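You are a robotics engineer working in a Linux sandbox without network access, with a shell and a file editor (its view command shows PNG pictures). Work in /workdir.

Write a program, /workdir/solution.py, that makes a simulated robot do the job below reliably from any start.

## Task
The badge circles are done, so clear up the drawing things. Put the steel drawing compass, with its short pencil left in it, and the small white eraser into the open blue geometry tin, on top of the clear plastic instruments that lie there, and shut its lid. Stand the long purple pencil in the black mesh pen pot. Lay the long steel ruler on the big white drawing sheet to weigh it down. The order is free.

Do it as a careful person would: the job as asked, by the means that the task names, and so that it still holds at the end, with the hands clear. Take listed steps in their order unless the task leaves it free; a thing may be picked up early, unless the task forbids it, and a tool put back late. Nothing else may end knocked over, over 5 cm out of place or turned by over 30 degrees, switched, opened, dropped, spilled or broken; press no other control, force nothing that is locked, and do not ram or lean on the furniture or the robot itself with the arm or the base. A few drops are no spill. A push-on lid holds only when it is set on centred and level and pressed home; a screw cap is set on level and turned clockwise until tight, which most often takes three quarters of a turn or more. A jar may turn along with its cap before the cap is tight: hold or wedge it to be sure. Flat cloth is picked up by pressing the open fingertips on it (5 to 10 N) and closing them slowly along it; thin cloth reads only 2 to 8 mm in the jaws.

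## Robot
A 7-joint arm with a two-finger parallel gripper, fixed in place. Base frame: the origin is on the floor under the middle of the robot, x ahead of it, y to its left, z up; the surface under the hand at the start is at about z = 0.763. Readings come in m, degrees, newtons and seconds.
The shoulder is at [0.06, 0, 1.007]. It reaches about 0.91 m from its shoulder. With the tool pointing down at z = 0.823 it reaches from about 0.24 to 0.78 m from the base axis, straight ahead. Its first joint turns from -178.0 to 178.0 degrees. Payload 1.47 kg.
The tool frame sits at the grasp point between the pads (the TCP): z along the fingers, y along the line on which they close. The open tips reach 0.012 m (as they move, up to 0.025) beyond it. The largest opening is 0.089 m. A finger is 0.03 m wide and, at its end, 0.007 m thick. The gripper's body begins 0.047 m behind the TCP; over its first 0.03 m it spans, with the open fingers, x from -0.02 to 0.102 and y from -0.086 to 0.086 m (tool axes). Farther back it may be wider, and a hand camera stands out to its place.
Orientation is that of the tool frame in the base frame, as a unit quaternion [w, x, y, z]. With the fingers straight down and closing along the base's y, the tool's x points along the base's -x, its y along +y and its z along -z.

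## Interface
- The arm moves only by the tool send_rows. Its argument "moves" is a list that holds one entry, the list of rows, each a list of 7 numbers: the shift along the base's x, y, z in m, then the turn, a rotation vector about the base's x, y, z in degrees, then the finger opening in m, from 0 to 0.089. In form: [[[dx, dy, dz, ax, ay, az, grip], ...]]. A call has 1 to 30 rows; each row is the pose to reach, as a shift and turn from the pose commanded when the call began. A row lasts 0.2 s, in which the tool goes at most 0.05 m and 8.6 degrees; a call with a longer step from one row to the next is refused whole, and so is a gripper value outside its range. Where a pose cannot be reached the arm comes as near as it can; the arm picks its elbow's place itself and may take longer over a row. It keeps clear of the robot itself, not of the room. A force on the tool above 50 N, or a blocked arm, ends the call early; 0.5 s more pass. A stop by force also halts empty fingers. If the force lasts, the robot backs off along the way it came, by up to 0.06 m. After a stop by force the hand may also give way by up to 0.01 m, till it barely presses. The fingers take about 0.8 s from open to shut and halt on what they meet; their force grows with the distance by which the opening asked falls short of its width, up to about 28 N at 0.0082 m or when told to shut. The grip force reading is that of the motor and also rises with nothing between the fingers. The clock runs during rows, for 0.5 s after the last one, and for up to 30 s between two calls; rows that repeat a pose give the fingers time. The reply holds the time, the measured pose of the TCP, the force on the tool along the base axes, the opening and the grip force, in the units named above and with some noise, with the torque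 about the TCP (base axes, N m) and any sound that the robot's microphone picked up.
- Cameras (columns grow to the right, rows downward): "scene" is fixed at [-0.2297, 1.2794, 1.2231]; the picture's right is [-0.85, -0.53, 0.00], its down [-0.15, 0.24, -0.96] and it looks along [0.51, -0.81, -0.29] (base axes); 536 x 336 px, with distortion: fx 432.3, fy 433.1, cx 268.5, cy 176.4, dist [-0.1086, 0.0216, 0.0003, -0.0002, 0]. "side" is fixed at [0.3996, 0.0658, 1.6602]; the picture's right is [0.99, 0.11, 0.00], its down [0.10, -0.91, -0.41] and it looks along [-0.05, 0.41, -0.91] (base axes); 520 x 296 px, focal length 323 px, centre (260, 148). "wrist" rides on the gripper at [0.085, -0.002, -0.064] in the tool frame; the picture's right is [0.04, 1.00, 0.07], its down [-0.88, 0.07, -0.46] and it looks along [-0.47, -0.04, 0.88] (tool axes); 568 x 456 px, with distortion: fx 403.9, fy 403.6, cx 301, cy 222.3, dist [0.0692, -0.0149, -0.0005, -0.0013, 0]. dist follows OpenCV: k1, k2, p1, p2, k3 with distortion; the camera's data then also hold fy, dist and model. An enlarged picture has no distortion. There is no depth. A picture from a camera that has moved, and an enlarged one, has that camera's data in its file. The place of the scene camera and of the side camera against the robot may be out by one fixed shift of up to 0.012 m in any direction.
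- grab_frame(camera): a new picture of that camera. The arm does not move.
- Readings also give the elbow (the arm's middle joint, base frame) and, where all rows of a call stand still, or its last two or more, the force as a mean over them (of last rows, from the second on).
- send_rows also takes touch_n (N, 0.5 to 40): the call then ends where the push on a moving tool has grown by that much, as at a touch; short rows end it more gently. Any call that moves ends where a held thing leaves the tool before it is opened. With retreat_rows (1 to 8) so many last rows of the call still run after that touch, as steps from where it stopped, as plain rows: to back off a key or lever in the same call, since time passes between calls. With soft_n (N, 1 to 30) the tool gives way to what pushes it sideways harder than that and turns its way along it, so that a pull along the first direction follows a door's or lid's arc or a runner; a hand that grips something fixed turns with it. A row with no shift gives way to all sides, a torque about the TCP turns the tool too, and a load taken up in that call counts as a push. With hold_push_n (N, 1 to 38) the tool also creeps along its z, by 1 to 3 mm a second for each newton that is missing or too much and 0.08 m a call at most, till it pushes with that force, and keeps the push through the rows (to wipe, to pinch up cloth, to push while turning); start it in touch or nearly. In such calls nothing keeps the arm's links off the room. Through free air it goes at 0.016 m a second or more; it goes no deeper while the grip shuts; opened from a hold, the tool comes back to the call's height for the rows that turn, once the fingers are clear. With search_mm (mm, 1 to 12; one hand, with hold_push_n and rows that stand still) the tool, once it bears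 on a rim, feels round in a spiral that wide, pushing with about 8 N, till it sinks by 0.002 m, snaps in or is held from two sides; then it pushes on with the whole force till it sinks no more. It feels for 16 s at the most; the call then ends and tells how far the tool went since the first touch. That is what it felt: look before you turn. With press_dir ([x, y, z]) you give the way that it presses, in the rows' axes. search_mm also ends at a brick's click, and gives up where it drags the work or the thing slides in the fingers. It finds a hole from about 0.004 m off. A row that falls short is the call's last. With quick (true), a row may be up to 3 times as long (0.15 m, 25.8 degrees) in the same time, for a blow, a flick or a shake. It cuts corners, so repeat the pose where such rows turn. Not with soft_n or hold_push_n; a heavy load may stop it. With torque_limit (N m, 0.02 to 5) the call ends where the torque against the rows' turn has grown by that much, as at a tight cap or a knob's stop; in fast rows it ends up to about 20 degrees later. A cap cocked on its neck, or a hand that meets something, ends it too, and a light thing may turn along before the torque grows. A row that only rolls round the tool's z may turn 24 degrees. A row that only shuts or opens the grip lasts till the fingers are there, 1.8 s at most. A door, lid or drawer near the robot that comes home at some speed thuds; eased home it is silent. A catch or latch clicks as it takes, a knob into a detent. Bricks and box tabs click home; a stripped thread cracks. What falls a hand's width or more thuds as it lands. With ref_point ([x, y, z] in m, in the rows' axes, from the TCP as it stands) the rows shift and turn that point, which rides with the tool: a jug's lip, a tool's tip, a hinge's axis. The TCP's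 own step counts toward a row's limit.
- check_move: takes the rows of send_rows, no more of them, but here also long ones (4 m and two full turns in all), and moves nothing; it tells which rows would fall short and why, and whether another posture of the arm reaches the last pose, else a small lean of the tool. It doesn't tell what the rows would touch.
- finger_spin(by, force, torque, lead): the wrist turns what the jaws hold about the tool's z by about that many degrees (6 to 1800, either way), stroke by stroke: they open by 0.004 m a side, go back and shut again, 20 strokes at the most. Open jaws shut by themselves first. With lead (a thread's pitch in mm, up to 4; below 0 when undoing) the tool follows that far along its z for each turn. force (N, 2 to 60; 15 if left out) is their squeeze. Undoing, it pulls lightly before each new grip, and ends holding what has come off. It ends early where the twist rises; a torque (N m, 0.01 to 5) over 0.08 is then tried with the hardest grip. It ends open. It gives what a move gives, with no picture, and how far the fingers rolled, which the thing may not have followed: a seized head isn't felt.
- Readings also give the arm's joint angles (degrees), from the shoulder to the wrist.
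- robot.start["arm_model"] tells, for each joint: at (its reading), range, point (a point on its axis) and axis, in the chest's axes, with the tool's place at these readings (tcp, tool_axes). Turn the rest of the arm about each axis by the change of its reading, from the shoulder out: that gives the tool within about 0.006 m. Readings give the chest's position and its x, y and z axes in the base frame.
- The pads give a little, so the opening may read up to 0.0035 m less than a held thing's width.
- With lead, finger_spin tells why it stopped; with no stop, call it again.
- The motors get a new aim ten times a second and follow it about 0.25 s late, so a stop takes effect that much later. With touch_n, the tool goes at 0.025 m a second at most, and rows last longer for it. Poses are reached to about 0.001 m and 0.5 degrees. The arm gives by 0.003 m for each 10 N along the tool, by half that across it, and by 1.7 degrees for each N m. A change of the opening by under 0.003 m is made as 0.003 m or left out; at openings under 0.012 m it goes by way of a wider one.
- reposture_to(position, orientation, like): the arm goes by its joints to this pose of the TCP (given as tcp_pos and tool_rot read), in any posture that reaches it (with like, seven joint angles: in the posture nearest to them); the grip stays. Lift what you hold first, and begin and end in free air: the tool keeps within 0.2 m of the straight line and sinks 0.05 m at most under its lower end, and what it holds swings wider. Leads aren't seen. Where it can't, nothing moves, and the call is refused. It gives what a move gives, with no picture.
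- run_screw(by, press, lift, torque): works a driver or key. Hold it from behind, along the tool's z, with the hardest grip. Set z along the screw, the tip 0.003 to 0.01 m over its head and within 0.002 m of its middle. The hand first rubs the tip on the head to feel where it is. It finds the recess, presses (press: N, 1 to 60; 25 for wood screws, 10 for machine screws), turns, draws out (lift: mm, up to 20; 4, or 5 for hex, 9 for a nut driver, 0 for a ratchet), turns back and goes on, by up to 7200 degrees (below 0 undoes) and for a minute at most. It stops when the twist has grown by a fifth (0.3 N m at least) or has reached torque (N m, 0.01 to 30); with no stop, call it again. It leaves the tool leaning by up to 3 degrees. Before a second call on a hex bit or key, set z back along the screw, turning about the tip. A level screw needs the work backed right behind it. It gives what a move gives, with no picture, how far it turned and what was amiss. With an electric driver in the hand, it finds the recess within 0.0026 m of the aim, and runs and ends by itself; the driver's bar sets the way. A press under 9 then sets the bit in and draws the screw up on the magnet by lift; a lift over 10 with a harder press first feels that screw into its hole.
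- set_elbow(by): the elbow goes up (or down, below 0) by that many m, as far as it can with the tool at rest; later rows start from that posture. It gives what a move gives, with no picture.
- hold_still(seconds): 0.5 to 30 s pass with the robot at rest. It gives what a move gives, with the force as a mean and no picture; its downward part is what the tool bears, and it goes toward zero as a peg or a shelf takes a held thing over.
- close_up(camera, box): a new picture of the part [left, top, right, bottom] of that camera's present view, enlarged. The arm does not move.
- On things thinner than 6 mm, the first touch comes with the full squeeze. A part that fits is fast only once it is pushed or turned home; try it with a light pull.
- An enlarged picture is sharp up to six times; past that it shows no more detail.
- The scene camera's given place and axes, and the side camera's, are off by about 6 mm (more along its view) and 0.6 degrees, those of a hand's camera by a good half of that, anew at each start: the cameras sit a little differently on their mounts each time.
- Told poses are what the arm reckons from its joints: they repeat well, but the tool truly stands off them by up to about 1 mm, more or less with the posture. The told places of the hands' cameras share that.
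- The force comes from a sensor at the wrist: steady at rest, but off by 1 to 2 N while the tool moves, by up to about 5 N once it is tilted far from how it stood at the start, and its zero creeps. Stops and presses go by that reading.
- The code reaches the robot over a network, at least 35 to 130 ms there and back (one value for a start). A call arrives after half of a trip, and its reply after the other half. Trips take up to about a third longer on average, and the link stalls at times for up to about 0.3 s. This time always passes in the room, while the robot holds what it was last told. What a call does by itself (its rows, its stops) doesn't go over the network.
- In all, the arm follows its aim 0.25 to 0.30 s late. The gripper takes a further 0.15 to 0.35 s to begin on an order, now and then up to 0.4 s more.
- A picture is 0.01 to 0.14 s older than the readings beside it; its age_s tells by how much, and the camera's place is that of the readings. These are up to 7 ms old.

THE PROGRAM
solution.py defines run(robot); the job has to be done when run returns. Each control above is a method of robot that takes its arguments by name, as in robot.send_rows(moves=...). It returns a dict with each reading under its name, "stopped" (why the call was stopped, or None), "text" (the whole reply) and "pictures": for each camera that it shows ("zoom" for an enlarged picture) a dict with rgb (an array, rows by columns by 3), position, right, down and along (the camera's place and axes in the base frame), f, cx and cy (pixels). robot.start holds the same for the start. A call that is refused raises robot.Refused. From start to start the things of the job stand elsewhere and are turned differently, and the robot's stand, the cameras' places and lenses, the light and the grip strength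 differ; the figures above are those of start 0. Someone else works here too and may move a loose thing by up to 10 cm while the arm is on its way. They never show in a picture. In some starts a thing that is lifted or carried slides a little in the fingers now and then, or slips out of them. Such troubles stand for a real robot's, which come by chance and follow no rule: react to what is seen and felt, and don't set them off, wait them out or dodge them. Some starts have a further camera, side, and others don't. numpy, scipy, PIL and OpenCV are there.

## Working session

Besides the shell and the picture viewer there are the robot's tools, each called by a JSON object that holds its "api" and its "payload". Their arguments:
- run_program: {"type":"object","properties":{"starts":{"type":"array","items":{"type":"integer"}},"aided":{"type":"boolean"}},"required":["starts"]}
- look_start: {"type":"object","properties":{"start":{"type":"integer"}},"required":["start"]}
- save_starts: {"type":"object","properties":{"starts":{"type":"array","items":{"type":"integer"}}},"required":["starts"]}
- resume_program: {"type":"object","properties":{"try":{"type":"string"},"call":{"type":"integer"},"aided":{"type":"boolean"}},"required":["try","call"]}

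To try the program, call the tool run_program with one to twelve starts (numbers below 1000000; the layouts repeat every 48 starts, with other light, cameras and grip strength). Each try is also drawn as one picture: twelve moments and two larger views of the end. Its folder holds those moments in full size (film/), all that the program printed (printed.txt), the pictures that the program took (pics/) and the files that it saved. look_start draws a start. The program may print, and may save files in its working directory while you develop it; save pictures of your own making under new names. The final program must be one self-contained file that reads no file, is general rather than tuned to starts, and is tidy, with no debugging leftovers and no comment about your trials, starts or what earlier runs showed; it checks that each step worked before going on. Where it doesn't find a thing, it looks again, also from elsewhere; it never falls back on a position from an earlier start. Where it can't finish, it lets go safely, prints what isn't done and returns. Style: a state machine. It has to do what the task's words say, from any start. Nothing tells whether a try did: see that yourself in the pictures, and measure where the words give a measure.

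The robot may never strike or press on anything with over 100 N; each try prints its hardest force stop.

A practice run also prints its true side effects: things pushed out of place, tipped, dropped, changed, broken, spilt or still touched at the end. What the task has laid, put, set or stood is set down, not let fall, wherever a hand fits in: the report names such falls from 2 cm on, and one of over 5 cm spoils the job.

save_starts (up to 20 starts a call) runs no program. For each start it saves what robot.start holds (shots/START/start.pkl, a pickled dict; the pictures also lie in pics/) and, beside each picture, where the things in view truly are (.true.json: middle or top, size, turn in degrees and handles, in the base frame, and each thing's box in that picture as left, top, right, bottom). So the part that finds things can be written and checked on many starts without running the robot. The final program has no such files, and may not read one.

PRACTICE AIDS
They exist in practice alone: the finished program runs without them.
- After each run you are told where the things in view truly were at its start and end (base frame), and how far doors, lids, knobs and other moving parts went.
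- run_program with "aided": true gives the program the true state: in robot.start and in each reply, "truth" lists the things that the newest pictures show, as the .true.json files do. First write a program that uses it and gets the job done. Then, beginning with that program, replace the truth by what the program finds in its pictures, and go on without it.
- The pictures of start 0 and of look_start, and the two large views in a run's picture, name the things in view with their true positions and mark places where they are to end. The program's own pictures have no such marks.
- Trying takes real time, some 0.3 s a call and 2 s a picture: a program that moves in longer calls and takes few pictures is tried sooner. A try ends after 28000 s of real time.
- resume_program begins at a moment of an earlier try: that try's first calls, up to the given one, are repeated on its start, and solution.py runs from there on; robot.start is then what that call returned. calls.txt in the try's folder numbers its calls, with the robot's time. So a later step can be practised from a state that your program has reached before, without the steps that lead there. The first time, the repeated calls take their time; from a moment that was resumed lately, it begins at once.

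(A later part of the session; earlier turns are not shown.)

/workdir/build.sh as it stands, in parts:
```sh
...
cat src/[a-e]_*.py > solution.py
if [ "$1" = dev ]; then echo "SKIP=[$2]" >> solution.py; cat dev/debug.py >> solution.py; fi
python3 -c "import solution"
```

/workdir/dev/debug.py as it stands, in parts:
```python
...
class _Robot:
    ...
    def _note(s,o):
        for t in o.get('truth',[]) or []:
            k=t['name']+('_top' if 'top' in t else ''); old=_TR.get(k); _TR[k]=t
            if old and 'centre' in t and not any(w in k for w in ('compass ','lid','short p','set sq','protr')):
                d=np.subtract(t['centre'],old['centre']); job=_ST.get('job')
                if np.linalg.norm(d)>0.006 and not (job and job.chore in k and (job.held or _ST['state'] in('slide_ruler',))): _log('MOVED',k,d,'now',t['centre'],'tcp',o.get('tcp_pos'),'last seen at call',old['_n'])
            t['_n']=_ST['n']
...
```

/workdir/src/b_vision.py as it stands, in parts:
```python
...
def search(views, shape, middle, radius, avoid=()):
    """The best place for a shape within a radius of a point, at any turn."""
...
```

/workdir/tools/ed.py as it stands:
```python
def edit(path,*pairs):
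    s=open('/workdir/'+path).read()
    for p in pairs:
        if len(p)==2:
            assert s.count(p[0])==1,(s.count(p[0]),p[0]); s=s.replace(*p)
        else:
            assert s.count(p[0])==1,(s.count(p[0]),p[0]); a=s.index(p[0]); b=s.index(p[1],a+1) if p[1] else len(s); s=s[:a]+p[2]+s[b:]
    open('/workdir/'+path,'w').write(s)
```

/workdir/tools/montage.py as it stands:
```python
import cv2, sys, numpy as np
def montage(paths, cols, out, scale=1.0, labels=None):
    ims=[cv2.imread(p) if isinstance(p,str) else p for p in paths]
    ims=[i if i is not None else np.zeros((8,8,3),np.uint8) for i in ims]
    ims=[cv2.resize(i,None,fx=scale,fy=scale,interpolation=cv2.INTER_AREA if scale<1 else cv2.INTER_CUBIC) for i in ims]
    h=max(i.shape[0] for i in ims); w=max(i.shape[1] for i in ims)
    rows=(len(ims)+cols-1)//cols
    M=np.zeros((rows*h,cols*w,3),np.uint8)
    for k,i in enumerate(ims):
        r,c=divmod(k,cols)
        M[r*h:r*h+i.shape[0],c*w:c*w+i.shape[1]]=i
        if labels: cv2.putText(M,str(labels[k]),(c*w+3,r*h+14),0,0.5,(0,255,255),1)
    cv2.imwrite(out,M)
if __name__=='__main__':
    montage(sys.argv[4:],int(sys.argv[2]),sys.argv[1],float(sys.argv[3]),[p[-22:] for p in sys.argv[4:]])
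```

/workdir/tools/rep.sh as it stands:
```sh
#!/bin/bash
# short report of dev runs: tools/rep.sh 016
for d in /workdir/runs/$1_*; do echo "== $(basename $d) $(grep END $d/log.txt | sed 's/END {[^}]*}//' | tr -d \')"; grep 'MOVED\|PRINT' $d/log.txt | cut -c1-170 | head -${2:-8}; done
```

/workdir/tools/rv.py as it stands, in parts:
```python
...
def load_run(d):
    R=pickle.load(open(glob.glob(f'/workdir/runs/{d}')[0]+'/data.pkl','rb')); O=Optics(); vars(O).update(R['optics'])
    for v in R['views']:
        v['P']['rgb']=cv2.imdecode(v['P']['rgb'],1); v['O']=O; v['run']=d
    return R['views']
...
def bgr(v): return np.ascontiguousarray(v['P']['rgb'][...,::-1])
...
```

```bash
cd /workdir; tools/rep.sh 016 30 | grep -v PRINT
```

```text
== 016_start1 [238 440s]  {survey: 1, compass: 2, eraser: 2, lid: 1, ruler: 3, pencil: 1} real 502 cpu 37
[14 19s] MOVED large paper disc [0.094 0.076 0.   ] now [0.857, 0.261, 0.754] tcp [0.6097, 0.059, 0.926] last seen at call 14
[15 29s] MOVED large paper disc [-0.094 -0.076  0.   ] now [0.763, 0.185, 0.754] tcp [0.6095, 0.0592, 0.9264] last seen at call 14
[15 29s] MOVED large paper disc [0.094 0.076 0.   ] now [0.857, 0.261, 0.754] tcp [0.6095, 0.0592, 0.9264] last seen at call 15
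[16 30s] MOVED large paper disc [-0.094 -0.076  0.   ] now [0.763, 0.185, 0.754] tcp None last seen at call 15
[16 30s] MOVED large paper disc [0.094 0.076 0.   ] now [0.857, 0.261, 0.754] tcp None last seen at call 16
[17 30s] MOVED large paper disc [-0.094 -0.076  0.   ] now [0.763, 0.185, 0.754] tcp [0.5936, 0.1429, 0.9271] last seen at call 16
[17 30s] MOVED large paper disc [0.094 0.076 0.   ] now [0.857, 0.261, 0.754] tcp [0.5936, 0.1429, 0.9271] last seen at call 17
[18 36s] MOVED large paper disc [-0.094 -0.076  0.   ] now [0.763, 0.185, 0.754] tcp [0.5936, 0.1425, 0.9271] last seen at call 17
[18 36s] MOVED large paper disc [0.094 0.076 0.   ] now [0.857, 0.261, 0.754] tcp [0.5936, 0.1425, 0.9271] last seen at call 18
[19 37s] MOVED large paper disc [-0.094 -0.076  0.   ] now [0.763, 0.185, 0.754] tcp None last seen at call 18
[19 37s] MOVED large paper disc [0.094 0.076 0.   ] now [0.857, 0.261, 0.754] tcp None last seen at call 19
[20 37s] MOVED large paper disc [-0.094 -0.076  0.   ] now [0.763, 0.185, 0.754] tcp [0.6459, 0.1087, 0.8043] last seen at call 19
[20 37s] MOVED large paper disc [0.094 0.076 0.   ] now [0.857, 0.261, 0.754] tcp [0.6459, 0.1087, 0.8043] last seen at call 20
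[21 45s] MOVED large paper disc [-0.094 -0.076  0.   ] now [0.763, 0.185, 0.754] tcp [0.6463, 0.109, 0.7795] last seen at call 20
[21 45s] MOVED large paper disc [0.094 0.076 0.   ] now [0.857, 0.261, 0.754] tcp [0.6463, 0.109, 0.7795] last seen at call 21
[22 49s] MOVED large paper disc [-0.094 -0.076  0.   ] now [0.763, 0.185, 0.754] tcp [0.6456, 0.1086, 0.8188] last seen at call 21
[22 49s] MOVED large paper disc [0.094 0.076 0.   ] now [0.857, 0.261, 0.754] tcp [0.6456, 0.1086, 0.8188] last seen at call 22
[23 51s] MOVED large paper disc [-0.094 -0.076  0.   ] now [0.763, 0.185, 0.754] tcp [0.4759, 0.1804, 1.0177] last seen at call 22
[68 137s] MOVED large paper disc [0.094 0.076 0.   ] now [0.857, 0.261, 0.754] tcp [0.708, 0.2894, 0.8146] last seen at call 68
[69 141s] MOVED large paper disc [-0.094 -0.076  0.   ] now [0.763, 0.185, 0.754] tcp [0.7079, 0.2895, 0.8146] last seen at call 68
[69 141s] MOVED large paper disc [0.094 0.076 0.   ] now [0.857, 0.261, 0.754] tcp [0.7079, 0.2895, 0.8146] last seen at call 69
[70 142s] MOVED large paper disc [-0.094 -0.076  0.   ] now [0.763, 0.185, 0.754] tcp None last seen at call 69
[70 142s] MOVED large paper disc [0.094 0.076 0.   ] now [0.857, 0.261, 0.754] tcp None last seen at call 70
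[71 142s] MOVED large paper disc [-0.094 -0.076  0.   ] now [0.763, 0.185, 0.754] tcp [0.708, 0.2892, 0.7842] last seen at call 70
[71 142s] MOVED large paper disc [0.094 0.076 0.   ] now [0.857, 0.261, 0.754] tcp [0.708, 0.2892, 0.7842] last seen at call 71
[72 145s] MOVED large paper disc [-0.094 -0.076  0.   ] now [0.763, 0.185, 0.754] tcp [0.7083, 0.2891, 0.7783] last seen at call 71
[72 145s] MOVED large paper disc [0.094 0.076 0.   ] now [0.857, 0.261, 0.754] tcp [0.7083, 0.2891, 0.7783] last seen at call 72
[73 148s] MOVED large paper disc [-0.094 -0.076  0.   ] now [0.763, 0.185, 0.754] tcp [0.7085, 0.289, 0.7807] last seen at call 72
[73 148s] MOVED large paper disc [0.094 0.076 0.   ] now [0.857, 0.261, 0.754] tcp [0.7085, 0.289, 0.7807] last seen at call 73
[74 149s] MOVED large paper disc [-0.094 -0.076  0.   ] now [0.763, 0.185, 0.754] tcp [0.7082, 0.2891, 0.7802] last seen at call 73
== 016_start14 [258 446s]  {survey: 1, compass: 2, eraser: 2, lid: 1, ruler: 3, pencil: 1} real 489 cpu 38
[17 31s] MOVED large paper disc [0.101 0.066 0.   ] now [0.921, 0.159, 0.76] tcp [0.6454, -0.0064, 0.9263] last seen at call 17
[18 41s] MOVED large paper disc [-0.101 -0.066  0.   ] now [0.82, 0.093, 0.76] tcp [0.6453, -0.0064, 0.9268] last seen at call 17
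[18 41s] MOVED large paper disc [0.101 0.066 0.   ] now [0.921, 0.159, 0.76] tcp [0.6453, -0.0064, 0.9268] last seen at call 18
[19 42s] MOVED large paper disc [-0.101 -0.066  0.   ] now [0.82, 0.093, 0.76] tcp None last seen at call 18
[19 42s] MOVED large paper disc [0.101 0.066 0.   ] now [0.921, 0.159, 0.76] tcp None last seen at call 19
[20 42s] MOVED large paper disc [-0.101 -0.066  0.   ] now [0.82, 0.093, 0.76] tcp [0.6401, 0.0781, 0.9265] last seen at call 19
[20 42s] MOVED large paper disc [0.101 0.066 0.   ] now [0.921, 0.159, 0.76] tcp [0.6401, 0.0781, 0.9265] last seen at call 20
[21 48s] MOVED large paper disc [-0.101 -0.066  0.   ] now [0.82, 0.093, 0.76] tcp [0.6402, 0.0781, 0.9267] last seen at call 20
[21 48s] MOVED large paper disc [0.101 0.066 0.   ] now [0.921, 0.159, 0.76] tcp [0.6402, 0.0781, 0.9267] last seen at call 21
[22 49s] MOVED large paper disc [-0.101 -0.066  0.   ] now [0.82, 0.093, 0.76] tcp None last seen at call 21
[22 49s] MOVED large paper disc [0.101 0.066 0.   ] now [0.921, 0.159, 0.76] tcp None last seen at call 22
[23 49s] MOVED large paper disc [-0.101 -0.066  0.   ] now [0.82, 0.093, 0.76] tcp [0.6886, 0.0382, 0.813] last seen at call 22
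[23 49s] MOVED large paper disc [0.101 0.066 0.   ] now [0.921, 0.159, 0.76] tcp [0.6886, 0.0382, 0.813] last seen at call 23
[24 56s] MOVED large paper disc [-0.101 -0.066  0.   ] now [0.82, 0.093, 0.76] tcp [0.6884, 0.038, 0.7846] last seen at call 23
[24 56s] MOVED large paper disc [0.101 0.066 0.   ] now [0.921, 0.159, 0.76] tcp [0.6884, 0.038, 0.7846] last seen at call 24
[25 61s] MOVED large paper disc [-0.101 -0.066  0.   ] now [0.82, 0.093, 0.76] tcp [0.6883, 0.0378, 0.8249] last seen at call 24
[25 61s] MOVED large paper disc [0.101 0.066 0.   ] now [0.921, 0.159, 0.76] tcp [0.6883, 0.0378, 0.8249] last seen at call 25
[26 63s] MOVED large paper disc [-0.101 -0.066  0.   ] now [0.82, 0.093, 0.76] tcp [0.4768, 0.2024, 1.0219] last seen at call 25
[73 150s] MOVED large paper disc [0.101 0.066 0.   ] now [0.921, 0.159, 0.76] tcp [0.7461, 0.2341, 0.8212] last seen at call 73
[73 150s] MOVED pen cap [0.021 0.013 0.   ] now [0.843, 0.435, 0.765] tcp [0.7461, 0.2341, 0.8212] last seen at call 73
[74 155s] MOVED large paper disc [-0.101 -0.066  0.   ] now [0.82, 0.093, 0.76] tcp [0.7462, 0.2341, 0.8216] last seen at call 73
[74 155s] MOVED large paper disc [0.101 0.066 0.   ] now [0.921, 0.159, 0.76] tcp [0.7462, 0.2341, 0.8216] last seen at call 74
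[74 155s] MOVED pen cap [-0.021 -0.013  0.   ] now [0.822, 0.422, 0.765] tcp [0.7462, 0.2341, 0.8216] last seen at call 73
[74 155s] MOVED pen cap [0.021 0.013 0.   ] now [0.843, 0.435, 0.765] tcp [0.7462, 0.2341, 0.8216] last seen at call 74
[75 156s] MOVED large paper disc [-0.101 -0.066  0.   ] now [0.82, 0.093, 0.76] tcp None last seen at call 74
[75 156s] MOVED large paper disc [0.101 0.066 0.   ] now [0.921, 0.159, 0.76] tcp None last seen at call 75
[75 156s] MOVED pen cap [-0.021 -0.013  0.   ] now [0.822, 0.422, 0.765] tcp None last seen at call 74
[75 156s] MOVED pen cap [0.021 0.013 0.   ] now [0.843, 0.435, 0.765] tcp None last seen at call 75
[76 156s] MOVED large paper disc [-0.101 -0.066  0.   ] now [0.82, 0.093, 0.76] tcp [0.7473, 0.2336, 0.7914] last seen at call 75
[76 156s] MOVED large paper disc [0.101 0.066 0.   ] now [0.921, 0.159, 0.76] tcp [0.7473, 0.2336, 0.7914] last seen at call 76
== 016_start19 [207 383s]  {survey: 1, compass: 2, eraser: 2, lid: 1, ruler: 2, pencil: 1} real 429 cpu 36
[15 21s] MOVED large paper disc [0.096 0.073 0.   ] now [0.89, 0.269, 0.767] tcp [0.6432, 0.0394, 0.9266] last seen at call 15
[16 31s] MOVED large paper disc [-0.096 -0.073  0.   ] now [0.794, 0.196, 0.767] tcp [0.6432, 0.0394, 0.9266] last seen at call 15
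[16 31s] MOVED large paper disc [0.096 0.073 0.   ] now [0.89, 0.269, 0.767] tcp [0.6432, 0.0394, 0.9266] last seen at call 16
[17 32s] MOVED large paper disc [-0.096 -0.073  0.   ] now [0.794, 0.196, 0.767] tcp None last seen at call 16
[17 32s] MOVED large paper disc [0.096 0.073 0.   ] now [0.89, 0.269, 0.767] tcp None last seen at call 17
[18 32s] MOVED large paper disc [-0.096 -0.073  0.   ] now [0.794, 0.196, 0.767] tcp [0.6316, 0.123, 0.9266] last seen at call 17
[18 32s] MOVED large paper disc [0.096 0.073 0.   ] now [0.89, 0.269, 0.767] tcp [0.6316, 0.123, 0.9266] last seen at call 18
[19 39s] MOVED large paper disc [-0.096 -0.073  0.   ] now [0.794, 0.196, 0.767] tcp [0.6316, 0.123, 0.9267] last seen at call 18
[19 39s] MOVED large paper disc [0.096 0.073 0.   ] now [0.89, 0.269, 0.767] tcp [0.6316, 0.123, 0.9267] last seen at call 19
[20 40s] MOVED large paper disc [-0.096 -0.073  0.   ] now [0.794, 0.196, 0.767] tcp None last seen at call 19
[20 40s] MOVED large paper disc [0.096 0.073 0.   ] now [0.89, 0.269, 0.767] tcp None last seen at call 20
[21 40s] MOVED large paper disc [-0.096 -0.073  0.   ] now [0.794, 0.196, 0.767] tcp [0.6824, 0.0874, 0.8113] last seen at call 20
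[21 40s] MOVED large paper disc [0.096 0.073 0.   ] now [0.89, 0.269, 0.767] tcp [0.6824, 0.0874, 0.8113] last seen at call 21
[22 47s] MOVED large paper disc [-0.096 -0.073  0.   ] now [0.794, 0.196, 0.767] tcp [0.6826, 0.0875, 0.7915] last seen at call 21
[22 47s] MOVED large paper disc [0.096 0.073 0.   ] now [0.89, 0.269, 0.767] tcp [0.6826, 0.0875, 0.7915] last seen at call 22
[23 51s] MOVED large paper disc [-0.096 -0.073  0.   ] now [0.794, 0.196, 0.767] tcp [0.6825, 0.0875, 0.8316] last seen at call 22
[23 51s] MOVED large paper disc [0.096 0.073 0.   ] now [0.89, 0.269, 0.767] tcp [0.6825, 0.0875, 0.8316] last seen at call 23
[24 52s] MOVED large paper disc [-0.096 -0.073  0.   ] now [0.794, 0.196, 0.767] tcp [0.4886, 0.2488, 1.0299] last seen at call 23
[64 135s] MOVED large paper disc [0.096 0.073 0.   ] now [0.89, 0.269, 0.767] tcp None last seen at call 64
[65 135s] MOVED large paper disc [-0.096 -0.073  0.   ] now [0.794, 0.196, 0.767] tcp None last seen at call 64
[65 135s] MOVED large paper disc [0.096 0.073 0.   ] now [0.89, 0.269, 0.767] tcp None last seen at call 65
[66 135s] MOVED large paper disc [-0.096 -0.073  0.   ] now [0.794, 0.196, 0.767] tcp None last seen at call 65
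[66 135s] MOVED large paper disc [0.096 0.073 0.   ] now [0.89, 0.269, 0.767] tcp None last seen at call 66
[67 135s] MOVED large paper disc [-0.096 -0.073  0.   ] now [0.794, 0.196, 0.767] tcp None last seen at call 66
[67 135s] MOVED large paper disc [0.096 0.073 0.   ] now [0.89, 0.269, 0.767] tcp None last seen at call 67
[68 135s] MOVED large paper disc [-0.096 -0.073  0.   ] now [0.794, 0.196, 0.767] tcp None last seen at call 67
[68 135s] MOVED large paper disc [0.096 0.073 0.   ] now [0.89, 0.269, 0.767] tcp None last seen at call 68
[69 135s] MOVED large paper disc [-0.096 -0.073  0.   ] now [0.794, 0.196, 0.767] tcp None last seen at call 68
[69 135s] MOVED large paper disc [0.096 0.073 0.   ] now [0.89, 0.269, 0.767] tcp None last seen at call 69
[70 135s] MOVED large paper disc [-0.096 -0.073  0.   ] now [0.794, 0.196, 0.767] tcp None last seen at call 69
== 016_start26 [786 1127s]  {survey: 1, compass: 10, eraser: 10, ruler: 10, pencil: 1} real 1044 cpu 122
[15 21s] MOVED large paper disc [0.097 0.072 0.   ] now [0.908, 0.211, 0.753] tcp [0.6444, 0.0091, 0.9267] last seen at call 15
[16 30s] MOVED large paper disc [-0.097 -0.072  0.   ] now [0.811, 0.139, 0.753] tcp [0.6444, 0.0091, 0.9265] last seen at call 15
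[16 30s] MOVED large paper disc [0.097 0.072 0.   ] now [0.908, 0.211, 0.753] tcp [0.6444, 0.0091, 0.9265] last seen at call 16
[17 31s] MOVED large paper disc [-0.097 -0.072  0.   ] now [0.811, 0.139, 0.753] tcp None last seen at call 16
[17 31s] MOVED large paper disc [0.097 0.072 0.   ] now [0.908, 0.211, 0.753] tcp None last seen at call 17
[18 31s] MOVED large paper disc [-0.097 -0.072  0.   ] now [0.811, 0.139, 0.753] tcp [0.6369, 0.0923, 0.9264] last seen at call 17
[18 31s] MOVED large paper disc [0.097 0.072 0.   ] now [0.908, 0.211, 0.753] tcp [0.6369, 0.0923, 0.9264] last seen at call 18
[19 38s] MOVED large paper disc [-0.097 -0.072  0.   ] now [0.811, 0.139, 0.753] tcp [0.6368, 0.0924, 0.9264] last seen at call 18
[19 38s] MOVED large paper disc [0.097 0.072 0.   ] now [0.908, 0.211, 0.753] tcp [0.6368, 0.0924, 0.9264] last seen at call 19
[20 39s] MOVED large paper disc [-0.097 -0.072  0.   ] now [0.811, 0.139, 0.753] tcp None last seen at call 19
[20 39s] MOVED large paper disc [0.097 0.072 0.   ] now [0.908, 0.211, 0.753] tcp None last seen at call 20
[21 39s] MOVED large paper disc [-0.097 -0.072  0.   ] now [0.811, 0.139, 0.753] tcp [0.6863, 0.0549, 0.8031] last seen at call 20
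[21 39s] MOVED large paper disc [0.097 0.072 0.   ] now [0.908, 0.211, 0.753] tcp [0.6863, 0.0549, 0.8031] last seen at call 21
[22 46s] MOVED large paper disc [-0.097 -0.072  0.   ] now [0.811, 0.139, 0.753] tcp [0.6858, 0.0554, 0.7781] last seen at call 21
[22 46s] MOVED large paper disc [0.097 0.072 0.   ] now [0.908, 0.211, 0.753] tcp [0.6858, 0.0554, 0.7781] last seen at call 22
[23 51s] MOVED large paper disc [-0.097 -0.072  0.   ] now [0.811, 0.139, 0.753] tcp [0.6866, 0.0552, 0.8189] last seen at call 22
[23 51s] MOVED large paper disc [0.097 0.072 0.   ] now [0.908, 0.211, 0.753] tcp [0.6866, 0.0552, 0.8189] last seen at call 23
== 016_start4 [210 378s]  {survey: 1, compass: 2, eraser: 2, lid: 1, ruler: 2, pencil: 1} real 435 cpu 36
[19 35s] MOVED large paper disc [0.094 0.077 0.   ] now [0.849, 0.26, 0.755] tcp [0.6057, 0.1097, 0.926] last seen at call 19
[20 41s] MOVED large paper disc [-0.094 -0.077  0.   ] now [0.755, 0.183, 0.755] tcp [0.6058, 0.1095, 0.9262] last seen at call 19
[20 41s] MOVED large paper disc [0.094 0.077 0.   ] now [0.849, 0.26, 0.755] tcp [0.6058, 0.1095, 0.9262] last seen at call 20
[21 42s] MOVED large paper disc [-0.094 -0.077  0.   ] now [0.755, 0.183, 0.755] tcp None last seen at call 20
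[21 42s] MOVED large paper disc [0.094 0.077 0.   ] now [0.849, 0.26, 0.755] tcp None last seen at call 21
[22 42s] MOVED large paper disc [-0.094 -0.077  0.   ] now [0.755, 0.183, 0.755] tcp [0.6555, 0.0734, 0.8091] last seen at call 21
[22 42s] MOVED large paper disc [0.094 0.077 0.   ] now [0.849, 0.26, 0.755] tcp [0.6555, 0.0734, 0.8091] last seen at call 22
[23 50s] MOVED large paper disc [-0.094 -0.077  0.   ] now [0.755, 0.183, 0.755] tcp [0.6554, 0.0732, 0.7815] last seen at call 22
[23 50s] MOVED large paper disc [0.094 0.077 0.   ] now [0.849, 0.26, 0.755] tcp [0.6554, 0.0732, 0.7815] last seen at call 23
[24 54s] MOVED large paper disc [-0.094 -0.077  0.   ] now [0.755, 0.183, 0.755] tcp [0.6555, 0.0731, 0.8219] last seen at call 23
[24 54s] MOVED large paper disc [0.094 0.077 0.   ] now [0.849, 0.26, 0.755] tcp [0.6555, 0.0731, 0.8219] last seen at call 24
[25 56s] MOVED large paper disc [-0.094 -0.077  0.   ] now [0.755, 0.183, 0.755] tcp [0.4429, 0.2329, 1.0197] last seen at call 24
[38 92s] MOVED sketch pen [0.023 0.018 0.   ] now [0.705, 0.567, 0.76] tcp [0.492, 0.4615, 0.8161] last seen at call 38
[39 96s] MOVED sketch pen [-0.023 -0.018  0.   ] now [0.682, 0.549, 0.76] tcp [0.4923, 0.4614, 0.8162] last seen at call 38
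[39 96s] MOVED sketch pen [0.023 0.018 0.   ] now [0.705, 0.567, 0.76] tcp [0.4923, 0.4614, 0.8162] last seen at call 39
[40 97s] MOVED sketch pen [-0.023 -0.018  0.   ] now [0.682, 0.549, 0.76] tcp None last seen at call 39
[40 97s] MOVED sketch pen [0.023 0.018 0.   ] now [0.705, 0.567, 0.76] tcp None last seen at call 40
[41 97s] MOVED sketch pen [-0.023 -0.018  0.   ] now [0.682, 0.549, 0.76] tcp [0.4925, 0.4609, 0.7874] last seen at call 40
[41 97s] MOVED sketch pen [0.023 0.018 0.   ] now [0.705, 0.567, 0.76] tcp [0.4925, 0.4609, 0.7874] last seen at call 41
[42 99s] MOVED sketch pen [-0.023 -0.018  0.   ] now [0.682, 0.549, 0.76] tcp [0.4927, 0.4611, 0.7816] last seen at call 41
[42 99s] MOVED sketch pen [0.023 0.018 0.   ] now [0.705, 0.567, 0.76] tcp [0.4927, 0.4611, 0.7816] last seen at call 42
[43 102s] MOVED sketch pen [-0.023 -0.018  0.   ] now [0.682, 0.549, 0.76] tcp [0.4928, 0.4614, 0.7824] last seen at call 42
[43 102s] MOVED sketch pen [0.023 0.018 0.   ] now [0.705, 0.567, 0.76] tcp [0.4928, 0.4614, 0.7824] last seen at call 43
[44 102s] MOVED sketch pen [-0.023 -0.018  0.   ] now [0.682, 0.549, 0.76] tcp [0.4928, 0.4614, 0.7823] last seen at call 43
[44 102s] MOVED sketch pen [0.023 0.018 0.   ] now [0.705, 0.567, 0.76] tcp [0.4928, 0.4614, 0.7823] last seen at call 44
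[45 104s] MOVED sketch pen [-0.023 -0.018  0.   ] now [0.682, 0.549, 0.76] tcp [0.4923, 0.4608, 0.8186] last seen at call 44
[45 104s] MOVED sketch pen [0.023 0.018 0.   ] now [0.705, 0.567, 0.76] tcp [0.4923, 0.4608, 0.8186] last seen at call 45
[46 105s] MOVED sketch pen [-0.023 -0.018  0.   ] now [0.682, 0.549, 0.76] tcp None last seen at call 45
[46 105s] MOVED sketch pen [0.023 0.018 0.   ] now [0.705, 0.567, 0.76] tcp None last seen at call 46
[47 105s] MOVED sketch pen [-0.023 -0.018  0.   ] now [0.682, 0.549, 0.76] tcp [0.4772, 0.3341, 0.8213] last seen at call 46
== 016_start6 [244 421s]  {survey: 1, compass: 2, eraser: 2, lid: 1, ruler: 3, pencil: 1} real 463 cpu 37
[15 21s] MOVED large paper disc [0.089 0.081 0.   ] now [0.837, 0.307, 0.763] tcp [0.609, 0.0766, 0.9265] last seen at call 15
[16 31s] MOVED large paper disc [-0.089 -0.081  0.   ] now [0.748, 0.226, 0.763] tcp [0.6089, 0.0765, 0.9267] last seen at call 15
[16 31s] MOVED large paper disc [0.089 0.081 0.   ] now [0.837, 0.307, 0.763] tcp [0.6089, 0.0765, 0.9267] last seen at call 16
[17 32s] MOVED large paper disc [-0.089 -0.081  0.   ] now [0.748, 0.226, 0.763] tcp None last seen at call 16
[17 32s] MOVED large paper disc [0.089 0.081 0.   ] now [0.837, 0.307, 0.763] tcp None last seen at call 17
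[18 32s] MOVED large paper disc [-0.089 -0.081  0.   ] now [0.748, 0.226, 0.763] tcp [0.5913, 0.1597, 0.9269] last seen at call 17
[18 32s] MOVED large paper disc [0.089 0.081 0.   ] now [0.837, 0.307, 0.763] tcp [0.5913, 0.1597, 0.9269] last seen at call 18
[19 38s] MOVED large paper disc [-0.089 -0.081  0.   ] now [0.748, 0.226, 0.763] tcp [0.5913, 0.1597, 0.927] last seen at call 18
[19 38s] MOVED large paper disc [0.089 0.081 0.   ] now [0.837, 0.307, 0.763] tcp [0.5913, 0.1597, 0.927] last seen at call 19
[20 39s] MOVED large paper disc [-0.089 -0.081  0.   ] now [0.748, 0.226, 0.763] tcp None last seen at call 19
[20 39s] MOVED large paper disc [0.089 0.081 0.   ] now [0.837, 0.307, 0.763] tcp None last seen at call 20
[21 39s] MOVED large paper disc [-0.089 -0.081  0.   ] now [0.748, 0.226, 0.763] tcp [0.6452, 0.1275, 0.8117] last seen at call 20
[21 39s] MOVED large paper disc [0.089 0.081 0.   ] now [0.837, 0.307, 0.763] tcp [0.6452, 0.1275, 0.8117] last seen at call 21
[22 46s] MOVED large paper disc [-0.089 -0.081  0.   ] now [0.748, 0.226, 0.763] tcp [0.6458, 0.1278, 0.789] last seen at call 21
[22 46s] MOVED large paper disc [0.089 0.081 0.   ] now [0.837, 0.307, 0.763] tcp [0.6458, 0.1278, 0.789] last seen at call 22
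[23 50s] MOVED large paper disc [-0.089 -0.081  0.   ] now [0.748, 0.226, 0.763] tcp [0.6451, 0.1279, 0.8295] last seen at call 22
[23 50s] MOVED large paper disc [0.089 0.081 0.   ] now [0.837, 0.307, 0.763] tcp [0.6451, 0.1279, 0.8295] last seen at call 23
[24 52s] MOVED large paper disc [-0.089 -0.081  0.   ] now [0.748, 0.226, 0.763] tcp [0.4268, 0.2629, 1.0269] last seen at call 23
[197 338s] MOVED sketch pen [0.022 0.02  0.   ] now [0.676, 0.607, 0.768] tcp [0.3595, 0.5968, 0.8292] last seen at call 197
[198 342s] MOVED sketch pen [-0.022 -0.02   0.   ] now [0.654, 0.587, 0.768] tcp [0.3593, 0.5965, 0.8292] last seen at call 197
[198 342s] MOVED sketch pen [0.022 0.02  0.   ] now [0.676, 0.607, 0.768] tcp [0.3593, 0.5965, 0.8292] last seen at call 198
[199 343s] MOVED sketch pen [-0.022 -0.02   0.   ] now [0.654, 0.587, 0.768] tcp None last seen at call 198
[199 343s] MOVED sketch pen [0.022 0.02  0.   ] now [0.676, 0.607, 0.768] tcp None last seen at call 199
[200 343s] MOVED sketch pen [-0.022 -0.02   0.   ] now [0.654, 0.587, 0.768] tcp [0.3594, 0.5964, 0.8089] last seen at call 199
[200 343s] MOVED sketch pen [0.022 0.02  0.   ] now [0.676, 0.607, 0.768] tcp [0.3594, 0.5964, 0.8089] last seen at call 200
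[201 345s] MOVED sketch pen [-0.022 -0.02   0.   ] now [0.654, 0.587, 0.768] tcp [0.3594, 0.597, 0.7954] last seen at call 200
[201 345s] MOVED sketch pen [0.022 0.02  0.   ] now [0.676, 0.607, 0.768] tcp [0.3594, 0.597, 0.7954] last seen at call 201
[202 349s] MOVED sketch pen [-0.022 -0.02   0.   ] now [0.654, 0.587, 0.768] tcp [0.3591, 0.5962, 0.7983] last seen at call 201
[202 349s] MOVED sketch pen [0.022 0.02  0.   ] now [0.676, 0.607, 0.768] tcp [0.3591, 0.5962, 0.7983] last seen at call 202
[203 349s] MOVED sketch pen [-0.022 -0.02   0.   ] now [0.654, 0.587, 0.768] tcp [0.3588, 0.5968, 0.7994] last seen at call 202
== 016_start8 [281 473s]  {survey: 1, compass: 2, eraser: 2, lid: 1, ruler: 4, pencil: 1} real 507 cpu 38
[62 123s] MOVED large paper disc [0.101 0.066 0.   ] now [0.941, 0.159, 0.757] tcp [0.7666, 0.2393, 0.8168] last seen at call 62
[63 127s] MOVED large paper disc [-0.101 -0.066  0.   ] now [0.84, 0.093, 0.757] tcp [0.7665, 0.2393, 0.8167] last seen at call 62
[63 127s] MOVED large paper disc [0.101 0.066 0.   ] now [0.941, 0.159, 0.757] tcp [0.7665, 0.2393, 0.8167] last seen at call 63
[64 128s] MOVED large paper disc [-0.101 -0.066  0.   ] now [0.84, 0.093, 0.757] tcp None last seen at call 63
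[64 128s] MOVED large paper disc [0.101 0.066 0.   ] now [0.941, 0.159, 0.757] tcp None last seen at call 64
[64 128s] MOVED pen cap [0.021 0.012 0.   ] now [0.867, 0.435, 0.762] tcp None last seen at call 64
[65 128s] MOVED large paper disc [-0.101 -0.066  0.   ] now [0.84, 0.093, 0.757] tcp [0.7662, 0.2391, 0.7881] last seen at call 64
[65 128s] MOVED large paper disc [0.101 0.066 0.   ] now [0.941, 0.159, 0.757] tcp [0.7662, 0.2391, 0.7881] last seen at call 65
[65 128s] MOVED pen cap [-0.021 -0.012  0.   ] now [0.846, 0.423, 0.762] tcp [0.7662, 0.2391, 0.7881] last seen at call 64
[66 130s] MOVED large paper disc [-0.101 -0.066  0.   ] now [0.84, 0.093, 0.757] tcp [0.7664, 0.239, 0.7814] last seen at call 65
[66 130s] MOVED large paper disc [0.101 0.066 0.   ] now [0.941, 0.159, 0.757] tcp [0.7664, 0.239, 0.7814] last seen at call 66
[67 133s] MOVED large paper disc [-0.101 -0.066  0.   ] now [0.84, 0.093, 0.757] tcp [0.7662, 0.2388, 0.7845] last seen at call 66
[67 133s] MOVED large paper disc [0.101 0.066 0.   ] now [0.941, 0.159, 0.757] tcp [0.7662, 0.2388, 0.7845] last seen at call 67
[68 134s] MOVED large paper disc [-0.101 -0.066  0.   ] now [0.84, 0.093, 0.757] tcp [0.7663, 0.2388, 0.7848] last seen at call 67
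[68 134s] MOVED large paper disc [0.101 0.066 0.   ] now [0.941, 0.159, 0.757] tcp [0.7663, 0.2388, 0.7848] last seen at call 68
[69 136s] MOVED large paper disc [-0.101 -0.066  0.   ] now [0.84, 0.093, 0.757] tcp [0.7664, 0.2378, 0.8202] last seen at call 68
[69 136s] MOVED large paper disc [0.101 0.066 0.   ] now [0.941, 0.159, 0.757] tcp [0.7664, 0.2378, 0.8202] last seen at call 69
[70 137s] MOVED large paper disc [-0.101 -0.066  0.   ] now [0.84, 0.093, 0.757] tcp None last seen at call 69
[70 137s] MOVED large paper disc [0.101 0.066 0.   ] now [0.941, 0.159, 0.757] tcp None last seen at call 70
[71 137s] MOVED large paper disc [-0.101 -0.066  0.   ] now [0.84, 0.093, 0.757] tcp [0.6684, 0.1985, 0.8236] last seen at call 70
[71 137s] MOVED large paper disc [0.101 0.066 0.   ] now [0.941, 0.159, 0.757] tcp [0.6684, 0.1985, 0.8236] last seen at call 71
[72 140s] MOVED large paper disc [-0.101 -0.066  0.   ] now [0.84, 0.093, 0.757] tcp [0.6222, 0.1447, 0.8244] last seen at call 71
[231 381s] MOVED sketch pen [0.025 0.016 0.   ] now [0.832, 0.481, 0.762] tcp [0.5195, 0.524, 0.8235] last seen at call 231
[231 381s] MOVED sketch pen [0.033 0.022 0.   ] now [0.865, 0.503, 0.762] tcp [0.5195, 0.524, 0.8235] last seen at call 231
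[232 386s] MOVED sketch pen [-0.058 -0.038  0.   ] now [0.807, 0.465, 0.762] tcp [0.5191, 0.5239, 0.8236] last seen at call 231
[232 386s] MOVED sketch pen [0.025 0.016 0.   ] now [0.832, 0.481, 0.762] tcp [0.5191, 0.5239, 0.8236] last seen at call 232
[232 386s] MOVED sketch pen [0.033 0.022 0.   ] now [0.865, 0.503, 0.762] tcp [0.5191, 0.5239, 0.8236] last seen at call 232
[233 387s] MOVED sketch pen [-0.058 -0.038  0.   ] now [0.807, 0.465, 0.762] tcp None last seen at call 232
[233 387s] MOVED sketch pen [0.025 0.016 0.   ] now [0.832, 0.481, 0.762] tcp None last seen at call 233
== 016_start9 [202 375s]  {survey: 1, compass: 2, eraser: 2, lid: 1, ruler: 2, pencil: 1} real 426 cpu 36
[14 19s] MOVED large paper disc [0.096 0.073 0.   ] now [0.894, 0.234, 0.764] tcp [0.6445, -0.0227, 0.9271] last seen at call 14
[15 28s] MOVED large paper disc [-0.096 -0.073  0.   ] now [0.798, 0.161, 0.764] tcp [0.6444, -0.0225, 0.9272] last seen at call 14
[15 28s] MOVED large paper disc [0.096 0.073 0.   ] now [0.894, 0.234, 0.764] tcp [0.6444, -0.0225, 0.9272] last seen at call 15
[16 30s] MOVED large paper disc [-0.096 -0.073  0.   ] now [0.798, 0.161, 0.764] tcp None last seen at call 15
[16 30s] MOVED large paper disc [0.096 0.073 0.   ] now [0.894, 0.234, 0.764] tcp None last seen at call 16
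[17 30s] MOVED large paper disc [-0.096 -0.073  0.   ] now [0.798, 0.161, 0.764] tcp [0.6404, 0.0621, 0.9267] last seen at call 16
[17 30s] MOVED large paper disc [0.096 0.073 0.   ] now [0.894, 0.234, 0.764] tcp [0.6404, 0.0621, 0.9267] last seen at call 17
[18 36s] MOVED large paper disc [-0.096 -0.073  0.   ] now [0.798, 0.161, 0.764] tcp [0.6405, 0.062, 0.9267] last seen at call 17
[18 36s] MOVED large paper disc [0.096 0.073 0.   ] now [0.894, 0.234, 0.764] tcp [0.6405, 0.062, 0.9267] last seen at call 18
[19 37s] MOVED large paper disc [-0.096 -0.073  0.   ] now [0.798, 0.161, 0.764] tcp None last seen at call 18
[19 37s] MOVED large paper disc [0.096 0.073 0.   ] now [0.894, 0.234, 0.764] tcp None last seen at call 19
[20 37s] MOVED large paper disc [-0.096 -0.073  0.   ] now [0.798, 0.161, 0.764] tcp [0.6877, 0.0209, 0.8112] last seen at call 19
[20 37s] MOVED large paper disc [0.096 0.073 0.   ] now [0.894, 0.234, 0.764] tcp [0.6877, 0.0209, 0.8112] last seen at call 20
[21 44s] MOVED large paper disc [-0.096 -0.073  0.   ] now [0.798, 0.161, 0.764] tcp [0.6878, 0.0211, 0.7898] last seen at call 20
[21 44s] MOVED large paper disc [0.096 0.073 0.   ] now [0.894, 0.234, 0.764] tcp [0.6878, 0.0211, 0.7898] last seen at call 21
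[22 48s] MOVED large paper disc [-0.096 -0.073  0.   ] now [0.798, 0.161, 0.764] tcp [0.6883, 0.0212, 0.8307] last seen at call 21
[22 48s] MOVED large paper disc [0.096 0.073 0.   ] now [0.894, 0.234, 0.764] tcp [0.6883, 0.0212, 0.8307] last seen at call 22
[23 50s] MOVED large paper disc [-0.096 -0.073  0.   ] now [0.798, 0.161, 0.764] tcp [0.5145, 0.1754, 1.027] last seen at call 22
[37 84s] MOVED sketch pen [0.024 0.018 0.   ] now [0.76, 0.546, 0.769] tcp [0.5285, 0.438, 0.8241] last seen at call 37
[38 88s] MOVED sketch pen [-0.024 -0.018  0.   ] now [0.736, 0.528, 0.769] tcp [0.5284, 0.438, 0.8244] last seen at call 37
[38 88s] MOVED sketch pen [0.024 0.018 0.   ] now [0.76, 0.546, 0.769] tcp [0.5284, 0.438, 0.8244] last seen at call 38
[39 90s] MOVED sketch pen [-0.024 -0.018  0.   ] now [0.736, 0.528, 0.769] tcp None last seen at call 38
[39 90s] MOVED sketch pen [0.024 0.018 0.   ] now [0.76, 0.546, 0.769] tcp None last seen at call 39
[40 90s] MOVED sketch pen [-0.024 -0.018  0.   ] now [0.736, 0.528, 0.769] tcp [0.5286, 0.4386, 0.7958] last seen at call 39
[40 90s] MOVED sketch pen [0.024 0.018 0.   ] now [0.76, 0.546, 0.769] tcp [0.5286, 0.4386, 0.7958] last seen at call 40
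[41 92s] MOVED sketch pen [-0.024 -0.018  0.   ] now [0.736, 0.528, 0.769] tcp [0.5284, 0.4385, 0.7898] last seen at call 40
[41 92s] MOVED sketch pen [0.024 0.018 0.   ] now [0.76, 0.546, 0.769] tcp [0.5284, 0.4385, 0.7898] last seen at call 41
[42 95s] MOVED sketch pen [-0.024 -0.018  0.   ] now [0.736, 0.528, 0.769] tcp [0.5284, 0.4384, 0.7905] last seen at call 41
[42 95s] MOVED sketch pen [0.024 0.018 0.   ] now [0.76, 0.546, 0.769] tcp [0.5284, 0.4384, 0.7905] last seen at call 42
[43 96s] MOVED sketch pen [-0.024 -0.018  0.   ] now [0.736, 0.528, 0.769] tcp [0.5285, 0.4383, 0.7906] last seen at call 42
```

```bash
cd /workdir && python3 - <<'EOF'
import sys; sys.path.insert(0,'tools')
from ed import edit
edit('dev/debug.py',("not any(w in k for w in ('compass ','lid','short p','set sq','protr'))","k in('drawing compass','eraser','long pencil','steel ruler','pen pot','geometry tin','drawing sheet')"))
edit('tools/rep.sh',("| cut -c1-170","| grep -v 'paper\\|sketch\\|pen cap\\|safety' | cut -c1-170"))
EOF
tools/rep.sh 016 3; sed -n '/STATE pick_ruler/,/^\[15[0-9] /p' runs/016_start26/log.txt | grep -v 'paper\|sketch\|pen cap' | cut -c1-200; grep 'seek size_up_ruler ruler' runs/016_start26/log.txt | sed -n '3,8p' | cut -c1-130; grep -h 'confirm ruler' runs/016_start8/log.txt
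```

```text
== 016_start1 [238 440s]  {survey: 1, compass: 2, eraser: 2, lid: 1, ruler: 3, pencil: 1} real 502 cpu 37
== 016_start14 [258 446s]  {survey: 1, compass: 2, eraser: 2, lid: 1, ruler: 3, pencil: 1} real 489 cpu 38
== 016_start19 [207 383s]  {survey: 1, compass: 2, eraser: 2, lid: 1, ruler: 2, pencil: 1} real 429 cpu 36
[154 290s] MOVED steel ruler [0.006 0.    0.   ] now [0.184, 0.418, 0.767] tcp [0.1869, 0.3039, 0.7823] last seen at call 153
== 016_start26 [786 1127s]  {survey: 1, compass: 10, eraser: 10, ruler: 10, pencil: 1} real 1044 cpu 122
[25 61s] PRINT compass: it found no way there; nothing moved
[28 63s] PRINT compass: it found no way there; nothing moved
[31 65s] PRINT compass: it found no way there; nothing moved
== 016_start4 [210 378s]  {survey: 1, compass: 2, eraser: 2, lid: 1, ruler: 2, pencil: 1} real 435 cpu 36
== 016_start6 [244 421s]  {survey: 1, compass: 2, eraser: 2, lid: 1, ruler: 3, pencil: 1} real 463 cpu 37
== 016_start8 [281 473s]  {survey: 1, compass: 2, eraser: 2, lid: 1, ruler: 4, pencil: 1} real 507 cpu 38
[130 243s] PRINT ruler: the ruler has been moved
== 016_start9 [202 375s]  {survey: 1, compass: 2, eraser: 2, lid: 1, ruler: 2, pencil: 1} real 426 cpu 36
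[130 171s] STATE pick_ruler ruler
[131 176s]    . send_rows 13  [0.2066, 0.26, 0.8271] w 0.0452 f [-0.1, 0.3, 0.3]  q [78, -22, -15, 165, -26, 34, -6]  
[132 177s]    . send_rows 2  [0.2066, 0.2601, 0.8274] w 0.0452 f [0.0, 0.3, 0.3]  q [78, -22, -15, 165, -26, 34, -6]  
[133 177s]  confirm ruler at [0.1966 0.3541] yaw 91 err 1.0mm 0d score 0.39 seen 0.46 known off 2
[134 180s]    . send_rows 11  [0.1532, 0.2597, 0.7691] w 0.0452 f [0.0, 0.6, 0.2]  q [79, 13, 28, 157, -71, 67, 80]  
[135 182s]    . send_rows 9 5 [0.1938, 0.2597, 0.7688] w 0.0452 f [-0.2, 0.6, -0.1]  q [74, 11, 24, 159, -79, 64, 79]  
[136 184s]    . send_rows 1  [0.1938, 0.2597, 0.7688] w 0.0299 f [-0.2, 0.6, -0.1]  q [74, 11, 24, 159, -79, 64, 79]  
[137 185s]    . send_rows 1  [0.1939, 0.2597, 0.7687] w 0.0201 f [-0.1, 0.7, -0.3]  q [74, 11, 24, 159, -79, 64, 79]  
[138 186s]    . send_rows 1  [0.1939, 0.2597, 0.7686] w 0.0119 f [-0.2, 0.7, -0.4]  q [74, 11, 24, 159, -79, 64, 79]  
[139 186s] MOVED steel ruler [0.005 0.    0.005] now [0.213, 0.355, 0.759] tcp [0.1941, 0.26, 0.7701] last seen at call 138
[139 188s]    . send_rows 1  [0.1941, 0.26, 0.7701] w 0.002 f [0.3, 0.1, 4.1]  q [74, 11, 24, 159, -79, 64, 79]  
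[140 191s]    . send_rows 14  [0.2057, 0.26, 0.8258] w 0.0007 f [0.0, 0.3, -0.4] in hand [94.  0. 25.] q [77, -22, -14, 165, -25, 34, -7]  
[140 191s] STATE lay_ruler ruler
[142 195s]    . send_rows 17  [0.4611, 0.5272, 0.8176] w 0.0007 f [0.1, 0.1, -0.5] in hand [94.  1. 25.] q [64, 42, -12, 85, 1, 47, -45]  
[143 196s]    . send_rows 2  [0.4608, 0.5267, 0.818] w 0.0007 f [0.1, 0.1, -0.4] in hand [94.  0. 24.] q [64, 42, -12, 85, 1, 47, -45]  
[144 196s]  confirm sheet at [0.4379 0.6178] yaw 132 err 1.2mm -0d score 0.32 seen 0.32 known off 1
[144 196s] PRINT ruler: it slipped from the fingers
[144 196s] STATE recover ruler
[145 196s] MOVED steel ruler [0.001 0.    0.034] now [0.451, 0.62, 0.828] tcp [0.461, 0.5266, 0.853] last seen at call 144
[145 198s]    . send_rows 4  [0.461, 0.5266, 0.853] w 0.0007 f [0.1, 0.3, -0.6]  q [64, 39, -12, 83, 0, 51, -45]  
[145 198s] STATE choose ruler
[145 198s] STATE size_up_ruler ruler
[146 198s] MOVED steel ruler [ 0.     0.005 -0.074] now [0.451, 0.625, 0.754] tcp [0.4154, 0.4676, 1.0759] last seen at call 145
[146 203s]    . send_rows 12  [0.4154, 0.4676, 1.0759] w 0.0884 f [-0.1, 0.3, 0.0]  q [70, 1, -17, 109, 0, 43, 0]  
[147 204s]    . send_rows 2  [0.4155, 0.4675, 1.0758] w 0.0884 f [-0.1, 0.3, 0.0]  q [70, 1, -17, 109, 0, 43, 0]  
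[148 204s]  seek size_up_ruler ruler at [0.4474 0.6411] yaw 100 err 16.5mm -0d score 0.48 seen 1.00
[149 206s]    . send_rows 7  [0.408, 0.5775, 1.076] w 0.0884 f [0.4, 0.2, 0.1]  q [74, 19, -18, 86, 8, 48, -5]  
[148 204s]  seek size_up_ruler ruler at [0.4474 0.6411] yaw 100 err 16.5mm -0d score 0.48 seen 1.00
[152 208s]  seek size_up_ruler ruler at [0.4476 0.64  ] yaw 100 err 15.4mm 0d score 0.43 seen 1.00
[155 212s]  seek size_up_ruler ruler at [0.4478 0.6383] yaw 100 err 13.7mm 0d score 0.35 seen 1.00
[172 241s]  seek size_up_ruler ruler at [0.4549 0.5971] yaw 100 err 28.2mm 0d score 0.41 seen 1.00
[175 244s]  seek size_up_ruler ruler at [0.4473 0.6401] yaw 100 err 15.6mm 0d score 0.53 seen 1.00
[178 248s]  seek size_up_ruler ruler at [0.4554 0.5959] yaw 100 err 29.4mm 0d score 0.35 seen 1.00
[130 243s]  confirm ruler at [0.4022 0.1763] yaw 127 err 74.0mm 2d score -0.01 seen 0.51 known off 75
[172 288s]  confirm ruler at [0.3961 0.2505] yaw 125 err 0.5mm 0d score 0.49 seen 0.50 known off 0
[210 346s]  confirm ruler at [0.2993 0.2855] yaw 82 err 1.4mm -0d score 0.40 seen 0.44 known off 1
[222 367s]  confirm ruler at [0.2985 0.2861] yaw 71 err 1.0mm 0d score 0.34 seen 0.46 known off 2
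```

```bash
cd /workdir && python3 - <<'EOF'
import sys; sys.path.insert(0,'tools')
from rv import *
V=load_run('016_start8'); last=None
for v in V:
    t=v['truth'].get('steel ruler')
    if 95<v['n']<135: print(v['n'],v['tag'],v['p'],t['centre'],t['yaw'],t['_n'])
import re,collections
A=collections.Counter();B=collections.Counter()
for f in glob.glob('runs/01[56]*/log.txt'):
    st=''
    for l in open(f):
        if 'STATE' in l: st=l.split()[3]
        m=re.search(r' w (\S+) f',l)
        if m and float(m[1])<0.004:
            if st=='slide_ruler':A[m[1]]+=1
            if st=='lay_ruler':B[m[1]]+=1
print(A,B)
EOF
grep -h 'in hand' runs/016_*/log.txt | grep -v OLD | wc -l
for d in runs/016_*; do echo $d $(grep -o 'STATE [a-z_]*\|in hand \[[^]]*\]O*' $d/log.txt | grep -v 'O$' | grep -v STATE | uniq | tr -d ' .' | sed 's/inhand//' | wc -l); done; python3 - <<'EOF'
import glob,re,numpy as np
for f in sorted(glob.glob('/workdir/runs/016_*/log.txt')):
    D={};ch=''
    for l in open(f):
        if 'STATE' in l: ch=l.split()[4]
        m=re.search(r'in hand \[([^]]*)\] ',l)
        if m: D.setdefault(ch,[]).append(np.array(m[1].split(),float))
    print(f[14:-8],{k:(np.array(v)[:-1].max(0)-np.array(v)[:-1].min(0)).astype(int).tolist() for k,v in D.items()})
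EOF
```

```text
99 size_up_ruler [0.46  0.538 1.1  ] [0.407, 0.175, 0.757] -54.0 99
102 size_up_ruler [0.368 0.156 1.086] [0.407, 0.175, 0.757] -54.0 102
106 slide_ruler [0.047 0.374 1.211] [0.407, 0.175, 0.757] -54.0 106
109 slide_ruler [0.248 0.325 1.211] [0.407, 0.175, 0.757] -54.0 109
113 slide_ruler [0.391 0.176 1.211] [0.407, 0.175, 0.757] -54.0 113
116 slide_ruler [ 0.434 -0.026  1.211] [0.407, 0.175, 0.757] -54.0 116
119 slide_ruler [0.368 0.156 1.086] [0.407, 0.175, 0.757] -54.0 119
130 slide_ruler [0.407 0.176 0.817] [0.396, 0.25, 0.757] -55.0 130
134 size_up_ruler [0.369 0.156 1.085] [0.396, 0.25, 0.757] -55.0 134
Counter({'0.0': 166}) Counter({'0.0008': 20, '0.0009': 20, '0.0007': 7})
277
runs/016_start1 32
runs/016_start14 31
runs/016_start19 27
runs/016_start26 15
runs/016_start4 33
runs/016_start6 33
runs/016_start8 30
runs/016_start9 28
016_start1 {'compass': [1, 1, 1], 'eraser': [1, 0, 1], 'ruler': [1, 1, 1], 'pencil': [1, 1, 2]}
016_start14 {'compass': [1, 1, 1], 'eraser': [2, 1, 1], 'ruler': [1, 0, 1], 'pencil': [2, 1, 1]}
016_start19 {'compass': [1, 1, 2], 'eraser': [2, 2, 1], 'ruler': [2, 1, 5], 'pencil': [1, 2, 2]}
016_start26 {'ruler': [0, 1, 0], 'pencil': [1, 2, 1]}
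016_start4 {'compass': [1, 1, 2], 'eraser': [1, 1, 1], 'ruler': [1, 1, 3], 'pencil': [2, 2, 1]}
016_start6 {'compass': [1, 2, 1], 'eraser': [1, 2, 1], 'ruler': [1, 0, 1], 'pencil': [1, 2, 1]}
016_start8 {'compass': [1, 1, 1], 'eraser': [1, 1, 1], 'ruler': [1, 1, 0], 'pencil': [1, 1, 1]}
016_start9 {'compass': [1, 1, 1], 'eraser': [2, 0, 0], 'ruler': [1, 1, 7], 'pencil': [2, 2, 2]}
```

```bash
cd /workdir && python3 - <<'EOF'
import sys; sys.path.insert(0,'tools')
from rv import *
ims=[]
for r in ('016_start1','016_start8'):
    V=load_run(r); ims+=[bgr(v) for v in V if v['tag']=='stand_pencil']
montage(ims,4,'tmp/m.png',0.62)
EOF
ls runs/016_start8/pics | grep scene
```

```text
000_scene.json
000_scene.png
300_scene.json
300_scene.png
309_scene.json
309_scene.png
```

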